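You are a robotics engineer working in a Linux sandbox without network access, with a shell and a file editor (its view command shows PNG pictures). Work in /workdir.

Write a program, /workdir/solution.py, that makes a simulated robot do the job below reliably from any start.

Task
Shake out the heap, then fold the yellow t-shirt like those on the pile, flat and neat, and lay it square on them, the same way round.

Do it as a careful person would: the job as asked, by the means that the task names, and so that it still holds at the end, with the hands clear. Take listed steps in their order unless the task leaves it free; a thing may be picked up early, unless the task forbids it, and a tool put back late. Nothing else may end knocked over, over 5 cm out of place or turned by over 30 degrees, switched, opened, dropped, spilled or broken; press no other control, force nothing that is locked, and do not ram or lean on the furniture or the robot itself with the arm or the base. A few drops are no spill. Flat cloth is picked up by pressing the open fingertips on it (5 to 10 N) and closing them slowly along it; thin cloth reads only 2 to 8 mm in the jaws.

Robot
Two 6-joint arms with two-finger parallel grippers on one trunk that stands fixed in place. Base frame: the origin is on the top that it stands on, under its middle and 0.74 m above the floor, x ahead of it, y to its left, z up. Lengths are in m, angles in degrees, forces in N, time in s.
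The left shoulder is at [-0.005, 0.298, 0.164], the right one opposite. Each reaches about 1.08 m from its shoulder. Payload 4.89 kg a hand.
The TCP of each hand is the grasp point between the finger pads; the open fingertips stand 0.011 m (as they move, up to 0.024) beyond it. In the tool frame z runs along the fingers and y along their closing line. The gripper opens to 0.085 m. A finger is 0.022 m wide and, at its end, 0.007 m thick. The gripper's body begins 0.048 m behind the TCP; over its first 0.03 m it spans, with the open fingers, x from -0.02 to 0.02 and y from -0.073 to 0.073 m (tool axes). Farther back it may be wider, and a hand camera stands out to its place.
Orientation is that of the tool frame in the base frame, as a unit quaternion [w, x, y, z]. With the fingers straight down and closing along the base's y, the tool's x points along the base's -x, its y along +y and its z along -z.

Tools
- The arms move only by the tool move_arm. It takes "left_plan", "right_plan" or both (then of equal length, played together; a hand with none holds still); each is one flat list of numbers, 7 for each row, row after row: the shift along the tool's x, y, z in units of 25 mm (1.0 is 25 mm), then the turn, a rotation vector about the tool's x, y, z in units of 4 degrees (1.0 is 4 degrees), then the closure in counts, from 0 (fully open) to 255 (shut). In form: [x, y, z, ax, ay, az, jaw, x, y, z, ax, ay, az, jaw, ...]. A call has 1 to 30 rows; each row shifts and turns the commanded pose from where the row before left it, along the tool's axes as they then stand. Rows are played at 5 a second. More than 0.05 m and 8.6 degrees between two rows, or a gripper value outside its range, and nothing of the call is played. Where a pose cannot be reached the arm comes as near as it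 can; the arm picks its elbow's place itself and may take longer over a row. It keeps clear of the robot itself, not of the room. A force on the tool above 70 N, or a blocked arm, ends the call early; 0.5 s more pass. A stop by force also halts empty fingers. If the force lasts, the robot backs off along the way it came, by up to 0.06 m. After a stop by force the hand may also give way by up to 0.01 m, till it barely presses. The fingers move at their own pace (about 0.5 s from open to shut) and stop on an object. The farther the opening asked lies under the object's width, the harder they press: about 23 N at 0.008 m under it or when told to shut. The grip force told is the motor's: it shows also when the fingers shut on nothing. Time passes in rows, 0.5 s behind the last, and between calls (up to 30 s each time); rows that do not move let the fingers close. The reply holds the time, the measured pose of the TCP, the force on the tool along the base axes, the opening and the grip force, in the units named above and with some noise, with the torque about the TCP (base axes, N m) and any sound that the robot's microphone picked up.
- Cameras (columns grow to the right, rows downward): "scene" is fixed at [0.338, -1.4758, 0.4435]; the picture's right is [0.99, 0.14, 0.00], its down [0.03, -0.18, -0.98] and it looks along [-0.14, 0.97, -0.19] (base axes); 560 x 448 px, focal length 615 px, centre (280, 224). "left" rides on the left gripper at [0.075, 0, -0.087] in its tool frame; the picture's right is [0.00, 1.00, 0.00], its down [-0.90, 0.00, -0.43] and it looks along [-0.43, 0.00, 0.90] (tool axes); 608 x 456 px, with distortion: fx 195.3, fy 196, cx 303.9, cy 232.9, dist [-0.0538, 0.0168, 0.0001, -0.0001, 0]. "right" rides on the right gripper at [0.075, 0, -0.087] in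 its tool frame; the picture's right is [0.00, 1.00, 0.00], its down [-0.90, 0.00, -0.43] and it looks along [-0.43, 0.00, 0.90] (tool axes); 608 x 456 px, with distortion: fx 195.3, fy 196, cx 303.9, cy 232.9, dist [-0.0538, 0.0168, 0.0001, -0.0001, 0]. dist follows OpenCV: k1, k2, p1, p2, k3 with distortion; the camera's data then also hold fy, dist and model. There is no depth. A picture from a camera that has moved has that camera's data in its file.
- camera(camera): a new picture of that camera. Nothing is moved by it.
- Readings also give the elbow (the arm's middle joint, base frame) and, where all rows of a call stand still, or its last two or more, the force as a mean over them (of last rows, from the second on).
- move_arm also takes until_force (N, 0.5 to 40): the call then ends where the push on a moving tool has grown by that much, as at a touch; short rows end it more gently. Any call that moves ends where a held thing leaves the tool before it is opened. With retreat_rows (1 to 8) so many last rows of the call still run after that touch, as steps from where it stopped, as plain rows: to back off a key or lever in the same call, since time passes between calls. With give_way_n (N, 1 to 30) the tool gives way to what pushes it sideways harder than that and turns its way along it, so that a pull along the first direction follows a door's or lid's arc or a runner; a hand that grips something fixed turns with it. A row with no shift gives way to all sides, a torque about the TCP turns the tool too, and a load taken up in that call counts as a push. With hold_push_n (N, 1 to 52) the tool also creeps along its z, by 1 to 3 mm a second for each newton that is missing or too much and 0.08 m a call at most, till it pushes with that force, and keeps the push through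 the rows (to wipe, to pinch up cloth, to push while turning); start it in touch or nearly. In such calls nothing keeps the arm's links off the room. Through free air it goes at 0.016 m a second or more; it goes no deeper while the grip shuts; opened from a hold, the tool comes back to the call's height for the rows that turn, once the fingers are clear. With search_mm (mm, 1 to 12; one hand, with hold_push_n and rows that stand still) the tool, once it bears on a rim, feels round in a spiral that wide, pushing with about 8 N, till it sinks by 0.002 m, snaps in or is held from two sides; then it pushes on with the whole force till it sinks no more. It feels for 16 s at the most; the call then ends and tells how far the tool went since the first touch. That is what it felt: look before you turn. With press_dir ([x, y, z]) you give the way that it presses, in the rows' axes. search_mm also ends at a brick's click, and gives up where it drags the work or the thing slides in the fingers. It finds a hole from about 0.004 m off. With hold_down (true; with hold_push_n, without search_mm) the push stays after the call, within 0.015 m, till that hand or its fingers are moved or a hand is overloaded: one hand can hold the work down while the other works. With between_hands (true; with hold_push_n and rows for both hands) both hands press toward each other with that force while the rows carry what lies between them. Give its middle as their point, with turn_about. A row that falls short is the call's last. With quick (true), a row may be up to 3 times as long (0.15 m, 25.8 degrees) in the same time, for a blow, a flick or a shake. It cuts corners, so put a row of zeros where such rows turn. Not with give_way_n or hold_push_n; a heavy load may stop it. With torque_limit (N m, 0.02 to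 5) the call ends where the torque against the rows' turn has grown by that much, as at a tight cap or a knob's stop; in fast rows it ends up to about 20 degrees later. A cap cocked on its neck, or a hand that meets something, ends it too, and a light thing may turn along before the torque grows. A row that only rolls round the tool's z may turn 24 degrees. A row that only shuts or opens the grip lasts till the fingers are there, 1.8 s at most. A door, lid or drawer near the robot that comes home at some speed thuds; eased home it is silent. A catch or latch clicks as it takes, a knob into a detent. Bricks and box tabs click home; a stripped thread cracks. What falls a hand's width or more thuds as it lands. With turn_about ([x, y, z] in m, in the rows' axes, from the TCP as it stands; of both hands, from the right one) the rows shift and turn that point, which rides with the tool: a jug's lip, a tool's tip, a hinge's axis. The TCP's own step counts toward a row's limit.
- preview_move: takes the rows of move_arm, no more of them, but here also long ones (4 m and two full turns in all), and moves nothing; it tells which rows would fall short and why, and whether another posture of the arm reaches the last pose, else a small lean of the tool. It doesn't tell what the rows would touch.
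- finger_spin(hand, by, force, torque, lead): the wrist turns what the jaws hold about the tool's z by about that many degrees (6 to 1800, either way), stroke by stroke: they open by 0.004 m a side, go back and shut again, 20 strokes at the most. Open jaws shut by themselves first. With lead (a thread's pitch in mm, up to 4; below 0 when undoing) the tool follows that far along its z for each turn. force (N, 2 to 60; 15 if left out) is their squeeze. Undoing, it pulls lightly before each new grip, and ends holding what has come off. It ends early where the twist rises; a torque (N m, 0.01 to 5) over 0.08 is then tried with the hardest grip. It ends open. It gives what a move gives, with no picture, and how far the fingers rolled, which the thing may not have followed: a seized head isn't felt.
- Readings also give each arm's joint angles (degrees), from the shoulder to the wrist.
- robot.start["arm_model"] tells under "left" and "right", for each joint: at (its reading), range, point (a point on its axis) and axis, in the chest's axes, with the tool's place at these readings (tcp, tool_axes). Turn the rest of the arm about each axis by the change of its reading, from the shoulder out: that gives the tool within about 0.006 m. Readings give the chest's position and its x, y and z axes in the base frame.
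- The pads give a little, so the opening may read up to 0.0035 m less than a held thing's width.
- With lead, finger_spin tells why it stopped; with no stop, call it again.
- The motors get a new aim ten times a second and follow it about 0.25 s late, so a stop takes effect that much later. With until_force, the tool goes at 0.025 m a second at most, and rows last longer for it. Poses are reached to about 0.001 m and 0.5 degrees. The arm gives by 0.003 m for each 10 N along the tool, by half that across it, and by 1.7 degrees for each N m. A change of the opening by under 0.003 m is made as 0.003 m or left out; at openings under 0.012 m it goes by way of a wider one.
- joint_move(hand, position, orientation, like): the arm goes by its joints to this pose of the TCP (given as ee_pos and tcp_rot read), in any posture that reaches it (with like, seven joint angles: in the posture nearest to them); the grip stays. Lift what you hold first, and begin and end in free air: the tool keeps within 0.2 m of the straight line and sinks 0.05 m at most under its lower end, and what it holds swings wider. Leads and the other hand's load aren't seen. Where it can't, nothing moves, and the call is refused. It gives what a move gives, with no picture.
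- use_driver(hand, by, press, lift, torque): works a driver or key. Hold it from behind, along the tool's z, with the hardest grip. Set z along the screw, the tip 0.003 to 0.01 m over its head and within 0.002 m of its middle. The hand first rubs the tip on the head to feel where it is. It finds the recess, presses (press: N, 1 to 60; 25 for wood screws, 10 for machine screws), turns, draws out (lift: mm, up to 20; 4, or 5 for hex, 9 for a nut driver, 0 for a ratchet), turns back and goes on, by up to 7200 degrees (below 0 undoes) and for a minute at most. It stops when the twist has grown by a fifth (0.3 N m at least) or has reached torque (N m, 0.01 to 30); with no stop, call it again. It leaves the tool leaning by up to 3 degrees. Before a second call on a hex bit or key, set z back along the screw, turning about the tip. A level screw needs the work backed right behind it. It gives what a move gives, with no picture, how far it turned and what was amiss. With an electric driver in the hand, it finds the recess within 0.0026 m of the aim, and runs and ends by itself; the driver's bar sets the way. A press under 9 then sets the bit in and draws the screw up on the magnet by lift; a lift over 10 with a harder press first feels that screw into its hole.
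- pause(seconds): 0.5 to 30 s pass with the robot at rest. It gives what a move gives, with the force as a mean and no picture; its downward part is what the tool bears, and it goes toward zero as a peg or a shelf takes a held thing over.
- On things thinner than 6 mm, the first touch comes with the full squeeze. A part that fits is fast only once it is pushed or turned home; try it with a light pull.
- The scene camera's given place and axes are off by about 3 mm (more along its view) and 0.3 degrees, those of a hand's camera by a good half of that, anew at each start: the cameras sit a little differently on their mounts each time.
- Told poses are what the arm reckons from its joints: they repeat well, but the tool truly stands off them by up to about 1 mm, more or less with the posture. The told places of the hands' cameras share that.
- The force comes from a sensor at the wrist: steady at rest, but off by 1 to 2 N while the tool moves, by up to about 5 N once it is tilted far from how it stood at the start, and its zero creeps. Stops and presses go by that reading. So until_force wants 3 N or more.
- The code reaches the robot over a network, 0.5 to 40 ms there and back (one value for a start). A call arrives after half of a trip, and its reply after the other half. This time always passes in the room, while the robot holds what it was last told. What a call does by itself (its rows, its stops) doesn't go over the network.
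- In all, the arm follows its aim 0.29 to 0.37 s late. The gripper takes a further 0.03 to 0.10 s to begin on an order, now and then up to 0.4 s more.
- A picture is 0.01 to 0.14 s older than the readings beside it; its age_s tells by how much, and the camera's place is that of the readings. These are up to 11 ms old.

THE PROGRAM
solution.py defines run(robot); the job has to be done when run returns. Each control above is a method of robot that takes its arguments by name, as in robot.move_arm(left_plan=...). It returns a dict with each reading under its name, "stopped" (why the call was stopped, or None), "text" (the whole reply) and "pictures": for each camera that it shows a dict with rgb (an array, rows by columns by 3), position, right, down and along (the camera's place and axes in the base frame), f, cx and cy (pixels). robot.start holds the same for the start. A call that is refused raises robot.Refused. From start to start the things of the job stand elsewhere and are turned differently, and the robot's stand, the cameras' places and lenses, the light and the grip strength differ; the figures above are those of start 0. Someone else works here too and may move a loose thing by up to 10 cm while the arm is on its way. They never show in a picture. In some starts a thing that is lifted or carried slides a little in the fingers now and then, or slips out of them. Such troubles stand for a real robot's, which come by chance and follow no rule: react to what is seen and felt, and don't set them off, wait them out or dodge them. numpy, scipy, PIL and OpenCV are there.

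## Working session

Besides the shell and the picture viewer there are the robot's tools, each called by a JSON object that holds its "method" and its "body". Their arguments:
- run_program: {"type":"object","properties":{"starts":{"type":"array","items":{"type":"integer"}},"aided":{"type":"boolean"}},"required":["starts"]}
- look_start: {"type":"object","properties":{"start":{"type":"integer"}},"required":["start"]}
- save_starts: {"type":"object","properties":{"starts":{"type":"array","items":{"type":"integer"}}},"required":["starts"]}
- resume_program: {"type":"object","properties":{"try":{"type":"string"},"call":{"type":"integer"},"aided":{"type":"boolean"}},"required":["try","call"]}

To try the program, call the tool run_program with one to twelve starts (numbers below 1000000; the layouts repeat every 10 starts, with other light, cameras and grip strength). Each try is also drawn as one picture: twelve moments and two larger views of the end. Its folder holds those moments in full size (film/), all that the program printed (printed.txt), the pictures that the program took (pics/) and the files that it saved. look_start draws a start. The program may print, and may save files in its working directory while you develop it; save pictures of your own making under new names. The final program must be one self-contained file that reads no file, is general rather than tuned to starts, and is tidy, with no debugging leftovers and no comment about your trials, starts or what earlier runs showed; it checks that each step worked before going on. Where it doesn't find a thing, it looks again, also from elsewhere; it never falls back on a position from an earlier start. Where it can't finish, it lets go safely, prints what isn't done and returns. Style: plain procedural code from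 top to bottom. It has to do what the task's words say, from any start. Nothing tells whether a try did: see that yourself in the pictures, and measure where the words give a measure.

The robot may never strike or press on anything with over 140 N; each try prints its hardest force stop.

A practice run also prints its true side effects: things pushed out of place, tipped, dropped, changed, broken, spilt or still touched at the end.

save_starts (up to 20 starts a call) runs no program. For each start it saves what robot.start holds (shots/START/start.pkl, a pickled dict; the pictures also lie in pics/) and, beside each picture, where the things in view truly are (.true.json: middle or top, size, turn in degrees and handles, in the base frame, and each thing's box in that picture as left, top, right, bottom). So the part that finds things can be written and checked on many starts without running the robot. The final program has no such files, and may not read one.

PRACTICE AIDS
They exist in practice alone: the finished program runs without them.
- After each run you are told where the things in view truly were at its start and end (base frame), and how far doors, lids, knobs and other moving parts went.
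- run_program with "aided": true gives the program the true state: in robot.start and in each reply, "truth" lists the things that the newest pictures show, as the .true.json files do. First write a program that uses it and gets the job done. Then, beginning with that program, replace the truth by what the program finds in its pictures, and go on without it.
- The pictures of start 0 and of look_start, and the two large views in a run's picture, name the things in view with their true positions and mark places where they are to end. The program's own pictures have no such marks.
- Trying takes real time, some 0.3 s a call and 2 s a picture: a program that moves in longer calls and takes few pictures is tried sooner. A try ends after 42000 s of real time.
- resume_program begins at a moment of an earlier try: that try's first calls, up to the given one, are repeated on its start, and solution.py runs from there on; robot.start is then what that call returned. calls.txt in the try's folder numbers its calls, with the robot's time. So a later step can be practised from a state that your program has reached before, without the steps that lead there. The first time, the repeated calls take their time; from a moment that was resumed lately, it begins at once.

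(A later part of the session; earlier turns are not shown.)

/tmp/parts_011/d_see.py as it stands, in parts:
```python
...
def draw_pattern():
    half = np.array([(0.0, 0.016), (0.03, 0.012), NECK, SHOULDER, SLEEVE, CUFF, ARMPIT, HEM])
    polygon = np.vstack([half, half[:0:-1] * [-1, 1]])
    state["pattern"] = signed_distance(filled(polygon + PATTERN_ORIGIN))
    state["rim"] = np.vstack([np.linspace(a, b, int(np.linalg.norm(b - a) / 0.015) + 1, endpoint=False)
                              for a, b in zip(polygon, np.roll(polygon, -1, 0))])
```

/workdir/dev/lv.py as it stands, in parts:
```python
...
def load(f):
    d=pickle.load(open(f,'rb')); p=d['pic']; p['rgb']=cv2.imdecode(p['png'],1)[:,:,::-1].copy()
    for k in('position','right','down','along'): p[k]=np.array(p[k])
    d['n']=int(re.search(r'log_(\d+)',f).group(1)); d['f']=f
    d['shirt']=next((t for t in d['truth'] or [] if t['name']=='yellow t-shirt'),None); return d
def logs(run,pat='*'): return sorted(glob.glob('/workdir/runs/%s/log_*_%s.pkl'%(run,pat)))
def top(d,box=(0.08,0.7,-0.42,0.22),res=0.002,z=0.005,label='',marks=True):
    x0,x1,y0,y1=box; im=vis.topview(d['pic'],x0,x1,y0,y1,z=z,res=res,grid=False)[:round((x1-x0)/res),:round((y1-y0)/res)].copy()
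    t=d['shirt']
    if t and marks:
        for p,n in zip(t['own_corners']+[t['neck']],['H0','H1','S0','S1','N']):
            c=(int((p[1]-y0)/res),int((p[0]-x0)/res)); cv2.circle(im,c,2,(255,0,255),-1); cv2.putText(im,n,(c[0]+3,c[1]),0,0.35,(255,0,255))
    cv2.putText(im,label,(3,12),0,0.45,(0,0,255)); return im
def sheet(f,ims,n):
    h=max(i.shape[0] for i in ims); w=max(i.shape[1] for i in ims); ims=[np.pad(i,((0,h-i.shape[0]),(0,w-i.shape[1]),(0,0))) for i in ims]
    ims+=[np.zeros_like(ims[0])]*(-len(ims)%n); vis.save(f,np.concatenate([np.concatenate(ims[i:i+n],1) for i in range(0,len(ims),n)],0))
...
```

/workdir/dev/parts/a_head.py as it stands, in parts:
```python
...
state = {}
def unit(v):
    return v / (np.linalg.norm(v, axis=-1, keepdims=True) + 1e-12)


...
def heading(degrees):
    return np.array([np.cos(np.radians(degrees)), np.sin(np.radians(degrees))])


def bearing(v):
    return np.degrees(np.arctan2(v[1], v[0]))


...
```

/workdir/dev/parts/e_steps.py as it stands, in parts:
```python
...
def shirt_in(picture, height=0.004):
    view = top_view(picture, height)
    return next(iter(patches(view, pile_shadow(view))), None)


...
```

View /tmp/c.png

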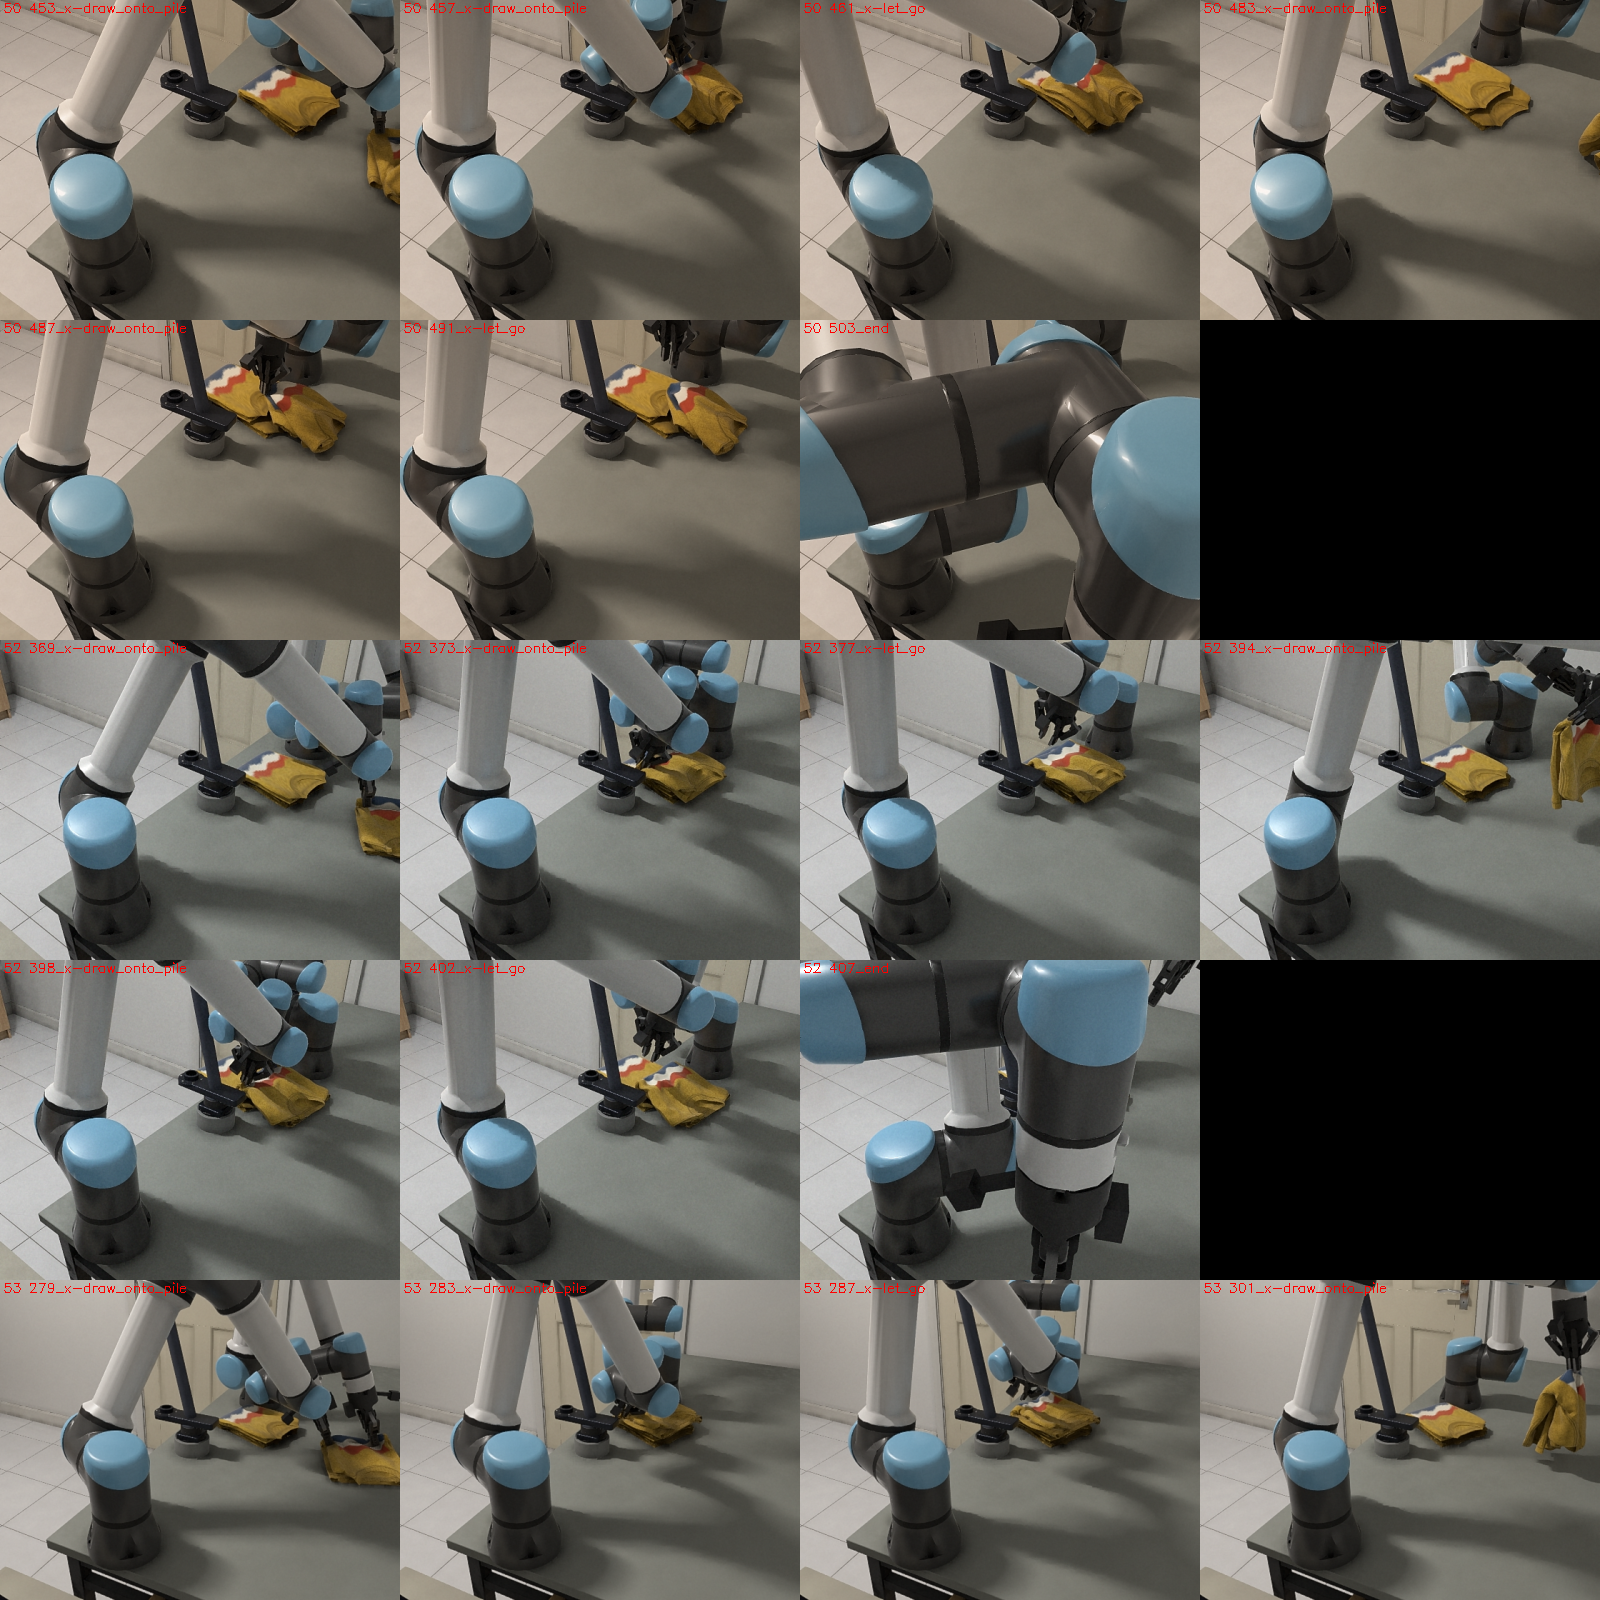

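```bash
cd /workdir/dev; cat ex.py; cat > t20.py <<'E'
from lv import *
import ex
from ex import heading,bearing
ex.draw_pattern()
ims=[]
for run in sorted(glob.glob('/workdir/runs/%s_*'%sys.argv[1])):
    run=run.split('/')[-1]; fs=logs(run,'look_*'); tr=open('/workdir/runs/%s/trace.txt'%run).read()
    for n in [int(m) for m in re.findall(r'#(\d+) +flat True',tr)]:
        L=[load(f) for f in fs if int(re.search(r'log_(\d+)',f).group(1))>=n][:4]
        t=L[0]['shirt']; H=np.array(t['own_corners'])[:2,:2]; hm=H.mean(0); nk=np.array(t['neck'][:2]); up=ex.unit(nk-hm); right=heading(bearing(up)-90)
        out='%s #%d'%(run[-2:],n)
        for k,d in enumerate(L):
            ex.state['pile']=d['pile']; sh=ex.shirt_in(d['pic'],[0.004,0.006,0.006,0.012][k])
            if sh is None: continue
            a=(sh['points']-hm)@up; b=(sh['points']-hm)@right; nn=np.array(d['shirt']['neck'][:2])-hm
            st=[(0.02,0.1,0.2),(0.02,0.12,0.24,0.35),(0.02,0.12,0.24,0.35),(0.04,0.1,0.18)][k]
            out+='\n    %d neck %4.0f %4.0f  L'%(k,1000*nn@right,1000*nn@up)+''.join('%5.0f'%(1000*b[abs(a-s)<0.003].min(initial=0)) for s in st)+'  R'+''.join('%5.0f'%(1000*b[abs(a-s)<0.003].max(initial=0)) for s in st)+'  ends %4.0f %4.0f'%(1000*a.min(),1000*a.max())
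            if k==3 and len(sh['red']): out+=' print %4.0f'%(1000*(sh['red'].mean(0)-hm)@right)
        print(out)
E
python t20.py 012
```

```text
import sys; sys.path.insert(0,'/workdir/dev')
import mock
from mock import Mock, Cloth, rend, sheet, os, pickle
from multiprocessing import Pool
import glob, time
exec(''.join(open(f).read() for f in sorted(glob.glob('/workdir/dev/parts/[a-y]_*.py'))))
np.set_printoptions(precision=3,suppress=True,linewidth=200)
def setup(seed=0,flat=None,free=False,**kw):
    cl=Cloth(**kw)
    if flat: cl.flat(*flat)
    m=Mock(seed,cl,'keep' if flat else None)
    if free: m.say=lambda *a:0; m.free=True
    begin(m); return m,cl
45 #164
    0 neck    0  404  L -157 -156 -158  R  160  166  168  ends   -9  418
    1 neck  -12  402  L  -97 -101 -112 -113  R  143  152  182  185  ends  -16  420
    2 neck  -28  404  L  -87  -97 -116 -126  R  100   95   81   70  ends  -15  419
    3 neck   15   -4  L  -98 -107 -114  R   94   94   92  ends  -19  203 print   -1
46 #204
    0 neck    0  408  L -154 -156 -156  R  158  158  159  ends   -6  422
    1 neck  -17  411  L  -85  -94 -100 -103  R  148  151  149  194  ends  -11  422
    2 neck  -23  412  L  -77  -84  -95 -105  R  109   96   80   63  ends  -10  426
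    3 neck   25   -2  L  -85  -85  -81  R   96  100  102  ends  -16  195 print   22
47 #126
    0 neck    0  405  L -159 -161 -164  R  161  159  161  ends   -8  421
    1 neck    1  410  L -103 -106 -101  -95  R  152  154  160  185  ends  -14  426
    2 neck  -28  408  L  -90 -102 -112 -120  R  112  102   86   76  ends  -21  426
    3 neck  -28  408  L  -92 -101 -107  R  108  102   92  ends  -17  422
48 #213
    0 neck    0  416  L -164 -164 -166  R  154  150  154  ends   -5  431
    1 neck   -7  413  L -109 -119 -121 -119  R  142  140  172  178  ends  -14  425
    2 neck  -26  411  L -101 -113 -125 -133  R   93   87   77   71  ends  -21  420
    3 neck    7  -32  L -102 -107 -112  R  110  103   96  ends  -45  201 print    2
50 #156
    0 neck    0  398  L -155 -152 -153  R  154  161  170  ends  -13  412
    1 neck  -14  397  L -106 -113 -110 -104  R  138  149  196  180  ends  -17  411
    2 neck  -14  397  L -106 -113 -110 -104  R  138  151  198  182  ends  -17  409
    3 neck  -12   60  L  -90  -77  -62  R   96  102  107  ends -135  300
50 #378
    0 neck    0  424  L -157 -157 -152  R  154  157  158  ends   -3  434
    1 neck  -13  417  L -105 -111 -109 -107  R  140  146  148  189  ends  -14  425
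    2 neck  -28  418  L  -91 -104 -109 -117  R  103   95   81   67  ends  -15  433
    3 neck   28   -2  L  -99 -109 -114  R   95   89   75  ends  -21  217 print   10
51 #112
    0 neck    0  412  L -161 -159 -158  R  156  160  164  ends  -11  423
    1 neck  -11  413  L  -82  -99 -101  -99  R  146  149  165  173  ends  -17  419
    2 neck  -42  408  L  -84 -104 -117 -126  R  107   96   82   70  ends  -21  418
    3 neck  -53  417  L  -87 -100 -109  R  105  101   90  ends   -4  430
52 #134
    0 neck    0  406  L -155 -157 -160  R  154  160  164  ends  -10  423
    1 neck    2  406  L  -89 -100 -100  -89  R  150  157  203  201  ends  -17  421
    2 neck  -13  408  L  -87 -102 -108 -105  R  111  105   93   87  ends  -16  424
    3 neck  -13  408  L  -88  -99 -107  R  107  105   98  ends  -14  422
52 #300
    0 neck    0  415  L -158 -156 -156  R  153  155  157  ends  -11  427
    1 neck   -4  412  L -103 -104 -103  -96  R  141  147  188  190  ends  -14  425
    2 neck  -17  408  L  -91  -96 -104 -108  R  105   99   88   81  ends  -21  423
    3 neck   20  -14  L  -91  -95  -99  R  108  104   98  ends  -23  199 print   13
53 #210
    0 neck    0  405  L -150 -154 -164  R  156  156  156  ends  -12  419
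    1 neck  -16  408  L -118 -118 -122 -121  R  142  144  148  190  ends  -15  420
    2 neck    1  409  L -114 -110 -106 -105  R   98   92   87   80  ends  -18  423
    3 neck    6   -1  L -116 -116 -110  R   97   96   87  ends  -15  206 print    4
```

```bash
cd /workdir/runs; for s in 45 46 47 48 51 53; do echo == $s; grep -E 'fold_over [0-9]|fold_over/let_go|fold_in_half/fold_over' 012_start$s/trace.txt | head -6 | cut -c14-200; done; grep -h 'slipped' -B3 012_start{44,48,51}/trace.txt | cut -c1-330 | grep -v TROUBLE
```

```text
== 45
#173     fold_over 18 | l [0.4148, -0.003, 0.0329] F [0.2, -0.8, -0.2] 0.0024 | r [0.3879, -0.3036, 0.0316] F [0.1, -0.4, 0.4] 0.0028
#177     fold_over/let_go 5 | l [0.4448, 0.0049, 0.0926] F [0.2, -0.7, -1.4] 0.0185 | r [0.4186, -0.2956, 0.0917] F [0.4, -0.8, 0.2] 0.0189
#191     fold_over 15 | l [0.33, -0.0226, 0.0311] F [-0.5, -0.1, 0.8] 0.0028 | r [0.5054, -0.2899, 0.0324] F [1.1, 1.5, 0.0] 0.0035
#195     fold_over/let_go 5 | l [0.3, -0.0309, 0.0915] F [-0.1, 0.1, 0.5] 0.0189 | r [0.4775, -0.2954, 0.095] F [1.3, 1.4, -1.2] 0.0196
#209     fold_in_half/fold_over 22 | l [0.5255, -0.2856, 0.0444] F [-0.1, 0.3, 0.5] 0.0021 | r [0.3859, -0.3435, 0.0403] F [0.8, 0.1, -1.5] 0.0021
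#213     fold_over/let_go 5 | l [0.5305, -0.307, 0.1067] F [0.0, -0.2, 0.4] 0.0178 | r [0.395, -0.3729, 0.1008] F [0.4, -0.1, -2.1] 0.0178
== 46
#213     fold_over 16 | l [0.435, -0.0007, 0.0322] F [-0.2, -0.5, -0.9] 0.0036 | r [0.4019, -0.3035, 0.0319] F [0.0, -0.8, 1.8] 0.0052
#217     fold_over/let_go 5 | l [0.4662, 0.0047, 0.0914] F [-0.6, -1.0, -1.5] 0.0196 | r [0.4322, -0.2968, 0.0918] F [0.0, -1.1, 1.2] 0.0212
#231     fold_over 15 | l [0.3534, -0.0189, 0.0339] F [-0.8, -0.9, 2.3] 0.0028 | r [0.5193, -0.2889, 0.033] F [-0.2, 0.6, 0.1] 0.0036
#235     fold_over/let_go 5 | l [0.3231, -0.0267, 0.0928] F [-0.5, -0.4, 1.1] 0.0188 | r [0.4883, -0.2965, 0.0925] F [-0.5, 0.4, -0.8] 0.0196
#249     fold_in_half/fold_over 22 | l [0.5366, -0.2864, 0.0457] F [-0.7, -0.6, 1.1] 0.0028 | r [0.4069, -0.3332, 0.0407] F [-0.1, 1.5, -0.5] 0.0020
#253     fold_over/let_go 5 | l [0.5402, -0.3084, 0.1074] F [0.1, -0.5, 1.2] 0.0188 | r [0.4135, -0.3633, 0.1011] F [-0.3, 1.2, -1.4] 0.0180
== 47
#135     fold_over 17 | l [0.4232, 0.0072, 0.0323] F [-0.3, -0.2, -1.0] 0.0020 | r [0.3898, -0.2908, 0.0322] F [-0.3, -0.6, 2.2] 0.0041
#139     fold_over/let_go 5 | l [0.4538, 0.0127, 0.0928] F [0.2, -0.2, -1.3] 0.0180 | r [0.4208, -0.2832, 0.0916] F [0.2, -0.7, 2.3] 0.0201
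#153     fold_over 16 | l [0.3565, -0.0151, 0.0316] F [0.2, -1.4, 1.3] 0.0024 | r [0.5037, -0.2831, 0.0327] F [-0.6, 1.3, -0.5] 0.0041
#157     fold_over/let_go 5 | l [0.3253, -0.0199, 0.0904] F [0.5, -0.7, 0.6] 0.0184 | r [0.4749, -0.287, 0.0944] F [-0.3, 1.1, -0.7] 0.0201
== 48
#222     fold_over 16 | l [0.4361, 0.0319, 0.0316] F [-0.7, 2.0, 0.7] 0.0020 | r [0.3771, -0.2918, 0.0335] F [-2.1, 0.0, -0.5] 0.0024
#226     fold_over/let_go 5 | l [0.4672, 0.0359, 0.0918] F [-0.8, 1.8, 0.7] 0.0180 | r [0.4077, -0.2867, 0.0928] F [-1.6, -0.1, -1.0] 0.0184
#240     fold_over 15 | l [0.3774, -0.0153, 0.0326] F [-0.1, 1.2, 0.0] 0.0041 | r [0.4986, -0.2819, 0.0324] F [0.0, -1.4, 1.4] 0.0041
#244     fold_over/let_go 5 | l [0.3462, -0.019, 0.0925] F [-0.8, 1.2, -0.2] 0.0201 | r [0.4688, -0.2841, 0.0935] F [-0.1, -0.9, 0.6] 0.0201
#264     fold_in_half/fold_over 21 | l [0.3699, -0.3233, 0.0374] F [-0.1, -0.2, 0.7] 0.0027 | r [0.5356, -0.2907, 0.0425] F [-0.6, -2.1, -1.7] 0.0048
#268     fold_over/let_go 5 | l [0.3725, -0.346, 0.0996] F [-0.4, -0.1, -0.5] 0.0189 | r [0.5435, -0.3197, 0.1026] F [0.2, -2.0, -2.1] 0.0207
== 51
#121     fold_over 17 | l [0.3816, 0.0197, 0.0327] F [-0.3, -0.5, 0.9] 0.0040 | r [0.3859, -0.3049, 0.0314] F [-1.7, 0.9, 0.9] 0.0025
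#125     fold_over/let_go 5 | l [0.4125, 0.0255, 0.0928] F [0.0, -1.0, 0.6] 0.0200 | r [0.4165, -0.2971, 0.0914] F [-1.4, 0.1, -0.3] 0.0185
#139     fold_over 13 | l [0.3575, -0.0384, 0.0323] F [0.5, -0.7, -1.8] 0.0035 | r [0.4992, -0.2852, 0.0328] F [0.3, -0.1, -1.0] 0.0025
#143     fold_over/let_go 5 | l [0.3271, -0.0467, 0.0912] F [-0.2, -1.3, -2.9] 0.0195 | r [0.4729, -0.2911, 0.0955] F [0.1, -0.2, -0.7] 0.0185
#157     fold_in_half/fold_over 21 | l [0.2519, 0.0244, 0.0888] F [0.7, -0.6, -1.9] 0.0032 | r [0.4108, 0.0793, 0.0886] F [0.0, -0.2, -0.3] 0.0000 stopped in row 4 (right hand): the held 
== 53
#219     fold_over 16 | l [0.442, 0.015, 0.0318] F [-2.0, -1.1, -1.0] 0.0021 | r [0.386, -0.295, 0.0322] F [0.4, 0.4, -0.1] 0.0023
#223     fold_over/let_go 5 | l [0.4725, 0.0197, 0.0924] F [-2.4, -1.1, -0.9] 0.0181 | r [0.4155, -0.2894, 0.0922] F [1.0, 0.3, -0.4] 0.0185
#237     fold_over 13 | l [0.382, -0.0077, 0.034] F [2.6, 1.1, 2.8] 0.0044 | r [0.5063, -0.2908, 0.0326] F [-1.2, -0.5, -0.1] 0.0040
#241     fold_over/let_go 5 | l [0.3506, -0.0125, 0.0936] F [2.2, 0.9, 2.1] 0.0204 | r [0.4764, -0.2937, 0.0938] F [-1.1, -1.0, -1.1] 0.0199
#255     fold_in_half/fold_over 21 | l [0.3581, -0.3187, 0.0431] F [0.8, -0.3, 2.0] 0.0021 | r [0.5183, -0.3055, 0.0415] F [0.4, 0.8, 0.1] 0.0017
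#259     fold_over/let_go 5 | l [0.3583, -0.3432, 0.1059] F [0.8, 0.2, 1.1] 0.0181 | r [0.5207, -0.3346, 0.1027] F [0.5, 0.1, -0.5] 0.0176
 201.8  6246 #179     take/pinch 3 | r [0.4695, -0.0344, 0.0265] F [0.7, 0.3, 7.3] 0.0060
 204.7  6352 #181     spread_between_ends/lay_down 10 | l [0.328, 0.1816, 0.4523] F [-1.0, -1.1, -0.9] 0.0045 | r [0.2543, -0.2673, 0.4479] F [0.6, -1.0, -1.2] 0.0053
 207.2  6435 #185     spread_between_ends/lay_down 2 | l [0.3369, 0.2248, 0.4532] F [-1.7, -0.4, -0.3] 0.0045 | r [0.2467, -0.3091, 0.4505] F [0.5, -0.5, -0.2] 0.0000 stopped in row 2 (right hand): the held thing left the tool; the commanded pose is now the measured one
--
  70.0  2375 #55      take/pinch 3 | l [0.4148, 0.0513, 0.0267] F [0.8, 1.2, 10.3] 0.0077
  72.5  2539 #57      spread_between_ends/lay_down 9 | l [0.331, 0.1913, 0.4526] F [-0.1, 1.5, -0.5] 0.0071 | r [0.2529, -0.2767, 0.4497] F [0.8, -1.8, -2.4] 0.0053
  74.5  2655 #61      spread_between_ends/lay_down 1 | l [0.3346, 0.2134, 0.4524] F [0.4, 1.5, -0.1] 0.0000 | r [0.2498, -0.2967, 0.4496] F [0.2, -2.2, -3.0] 0.0053 stopped in row 1 (right hand): the force on the tool changed by as much as was asked; the commanded pose now lies on the row's line, as far along as the tool got
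--
 175.0  5016 #151     take/pinch 4 | l [0.2468, 0.0464, 0.0259] F [0.8, -0.8, 10.6] 0.0408 | r [0.3988, 0.1042, 0.0265] F [-1.8, -1.8, 12.3] 0.0413
 181.3  5332 #154     take/pinch 3 | l [0.2467, 0.0456, 0.0282] F [-0.7, -0.6, 13.4] 0.0067 | r [0.3998, 0.1043, 0.0287] F [0.1, -2.8, 12.0] 0.0032
 182.7  5400 #157     fold_in_half/fold_over 21 | l [0.2519, 0.0244, 0.0888] F [0.7, -0.6, -1.9] 0.0032 | r [0.4108, 0.0793, 0.0886] F [0.0, -0.2, -0.3] 0.0000 stopped in row 4 (right hand): the held thing left the tool; the commanded pose is now the measured one
```

```bash
cd /workdir/dev; cat > t21.py <<'E'
from lv import *
import ex
from ex import *
from lv import sheet
draw_pattern(); ims=[]; keep=[]
for run in sorted(glob.glob('/workdir/runs/%s_*'%sys.argv[1])):
    run=run.split('/')[-1]; fs=logs(run,'look_*'); tr=open('/workdir/runs/%s/trace.txt'%run).read().split('\n'); last=None
    for l in tr:
        m=re.search(r'>> (\w+)',l)
        if m: last=m.group(1)
        m=re.search(r'#(\d+) +fit',l)
        if m and last=='lay_by_hem':
            last=None; f=[f for f in fs if 'log_%03d_'%int(m.group(1)) in f][0]; d=load(f); keep.append(f)
            ims.append(top(d,(0.12,0.68,-0.38,0.18),res=0.00215,label='%s #%d  %.2f top %.3f'%(run[-2:],d['n'],d['shirt']['lies_open'],d['shirt']['top_z']),marks=False))
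sheet('/tmp/a.png',ims,6); pickle.dump(keep,open('/tmp/hem_%s.pkl'%sys.argv[1],'wb')); print(len(ims))
E
python t21.py 012; grep -h -A1 'spread_between_ends/lay_down' ../runs/012_*/trace.txt | grep 'spread_between_ends/lay_down' | python -c "
import sys,re,numpy as np
for l in sys.stdin:
    n=int(re.search(r'lay_down (\d+)',l).group(1)); v=[np.array(eval(x)) for x in re.findall(r'\[[^\]]*\]',l)]
    if v[0][2]>0.4 and n<4: print(n,'%.3f'%np.linalg.norm(v[0]-v[2]),'stop' if 'stopped' in l else '', 'Fy %.1f %.1f'%(v[1][1],v[3][1]),end=' ; ')
"
```

```text
26
2 0.458 stop Fy -2.2 1.2 ; 2 0.512 stop Fy -2.0 0.6 ; 2 0.516 stop Fy -2.2 2.7 ; 2 0.481 stop Fy -3.8 3.5 ; 1 0.534 stop Fy -2.3 1.1 ; 2 0.541 stop Fy -0.4 -0.5 ; 2 0.472 stop Fy -2.5 1.1 ; 2 0.417 stop Fy -1.6 0.7 ; 1 0.524 stop Fy -1.8 2.6 ; 2 0.471 stop Fy -2.6 4.0 ; 1 0.541 stop Fy -2.3 3.6 ; 1 0.517 stop Fy 1.5 -2.2 ; 1 0.548 stop Fy -1.6 0.7 ; 2 0.486 stop Fy -1.8 1.1 ; 2 0.468 stop Fy -3.4 2.5 ; 2 0.462 stop Fy -1.2 1.5 ; 1 0.540 stop Fy -2.3 2.4 ; 2 0.494 stop Fy -3.0 2.0 ; 2 0.489 stop Fy -1.5 1.0 ; 2 0.507 stop Fy -2.2 0.9 ; 2 0.481 stop Fy -2.0 3.1 ; 1 0.513 stop Fy -2.0 2.6 ; 
```

View /tmp/a.png

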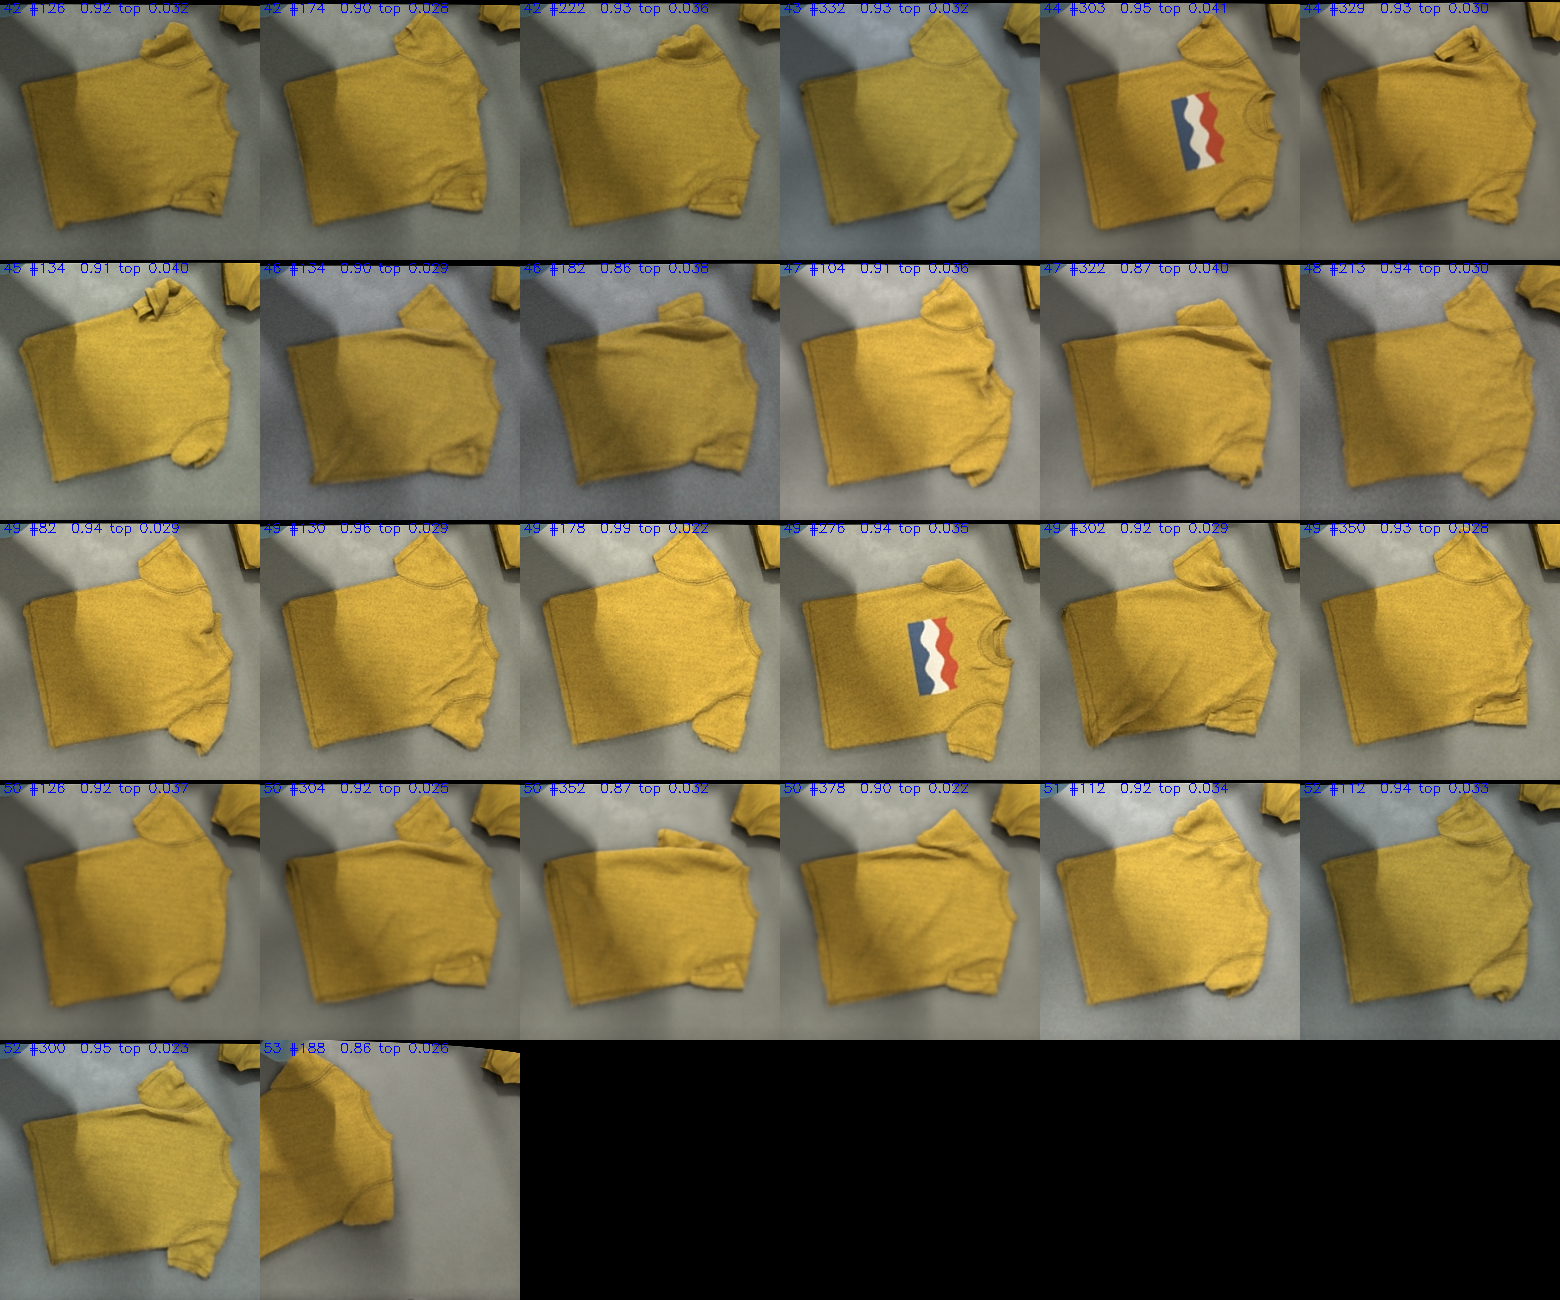

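```bash
cd /workdir/dev; python - <<'E'
from lv import *
ims=[]
for s,a,b in ((42,148,174),(49,324,350),(50,278,304),(47,296,322)):
    run='012_start%d'%s
    fs=[f for f in logs(run,'scene') if a<int(re.search(r'log_(\d+)',f).group(1))<b]
    for f in fs[:4]:
        d=load(f); im=cv2.resize(d['pic']['rgb'],(400,320),interpolation=cv2.INTER_AREA); cv2.putText(im,'%d %s'%(s,f.split('/')[-1][4:-10]),(3,12),0,0.45,(255,0,0)); ims.append(im)
        print(s,d['n'],d['poses'][:,:6].round(2).tolist(),d['shirt'] and d['shirt']['own_corners'][2:],d['shirt'] and d['shirt']['neck'])
    ims+=[np.zeros_like(ims[0])]*(-len(ims)%4)
sheet('/tmp/c.png',ims,4)
E
```

```text
42 158 [[0.57, -0.29, -0.0, 7.08, 0.0, -0.47], [0.3, -0.32, -0.0, 7.08, 0.0, 5.01]] [[0.23, -0.133, 0.124], [0.572, -0.057, 0.121]] [0.395, -0.096, 0.064]
42 162 [[0.54, -0.06, 0.47, 9.61, -5.07, -4.18], [0.27, -0.11, 0.47, 9.33, -0.06, 10.6]] [[0.182, 0.172, 0.103], [0.506, 0.209, 0.092]] [0.344, 0.152, 0.036]
42 166 [[0.49, 0.17, 0.44, 11.86, -1.91, -1.76], [0.22, 0.11, 0.44, 12.18, 0.13, 4.48]] [[0.149, -0.026, 0.008], [0.534, 0.087, 0.017]] [0.358, 0.078, 0.002]
42 170 [[0.58, -0.25, 0.01, 11.93, -0.37, -0.19], [0.32, -0.31, 0.01, 12.06, -0.14, 0.82]] [[0.149, -0.026, 0.008], [0.534, 0.087, 0.017]] [0.358, 0.078, 0.002]
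49 334 [[0.58, -0.28, -0.0, 5.92, 0.0, -0.49], [0.31, -0.31, -0.0, 5.92, 0.0, 3.22]] [[0.217, -0.124, 0.123], [0.532, -0.041, 0.111]] [0.406, -0.094, 0.056]
49 338 [[0.54, -0.06, 0.47, 8.68, -4.82, -4.35], [0.27, -0.11, 0.47, 8.73, -0.07, 6.68]] [[0.189, 0.183, 0.099], [0.475, 0.194, 0.084]] [0.35, 0.151, 0.026]
49 342 [[0.49, 0.17, 0.44, 11.75, -2.23, -1.5], [0.23, 0.11, 0.44, 12.17, -0.0, 3.23]] [[0.142, -0.02, 0.014], [0.509, 0.092, 0.021]] [0.36, 0.112, 0.004]
49 346 [[0.58, -0.25, 0.01, 12.06, -0.38, -0.31], [0.31, -0.31, 0.01, 12.18, 0.19, 0.67]] [[0.142, -0.02, 0.014], [0.509, 0.092, 0.021]] [0.36, 0.112, 0.004]
50 288 [[0.31, -0.31, -0.0, 8.28, 0.0, 0.04], [0.57, -0.28, -0.0, 8.28, 0.0, 0.14]] [[0.429, -0.265, 0.128], [0.34, 0.039, 0.114]] [0.402, -0.095, 0.057]
50 292 [[0.38, 0.05, 0.47, -79.45, 0.03, 0.32], [0.43, -0.22, 0.47, -56.57, -8.7, 0.66]] [[0.227, -0.014, 0.001], [0.503, 0.043, 0.001]] [0.394, -0.056, 0.005]
50 296 [[0.5, 0.15, 0.29, -168.06, 0.74, 0.5], [0.23, 0.09, 0.29, -117.72, -19.97, 3.08]] [[0.159, -0.016, 0.009], [0.501, 0.086, 0.016]] [0.36, 0.116, 0.002]
50 300 [[0.58, -0.25, 0.01, -167.94, -0.09, 0.24], [0.32, -0.31, 0.01, -161.68, -2.69, -0.84]] [[0.159, -0.016, 0.009], [0.501, 0.086, 0.016]] [0.36, 0.116, 0.002]
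47 306 [[0.58, -0.27, -0.0, 10.21, 0.0, -0.42], [0.31, -0.33, -0.0, 10.21, 0.0, 4.35]] [[0.268, -0.161, 0.122], [0.581, -0.072, 0.132]] [0.403, -0.086, 0.06]
47 310 [[0.54, -0.06, 0.47, 11.06, -4.28, -3.73], [0.27, -0.11, 0.47, 11.17, -0.05, 8.88]] [[0.227, 0.068, 0.048], [0.553, 0.148, 0.066]] [0.349, 0.177, 0.003]
47 314 [[0.49, 0.17, 0.4, 11.61, -1.5, -1.11], [0.22, 0.11, 0.4, 11.72, 0.02, 3.57]] [[0.239, 0.0, 0.002], [0.592, 0.059, 0.004]] [0.366, 0.113, 0.005]
47 318 [[0.58, -0.25, 0.01, 12.06, -0.4, -0.53], [0.32, -0.31, 0.01, 12.17, 0.05, 0.46]] [[0.239, 0.0, 0.001], [0.592, 0.059, 0.004]] [0.366, 0.113, 0.005]
```

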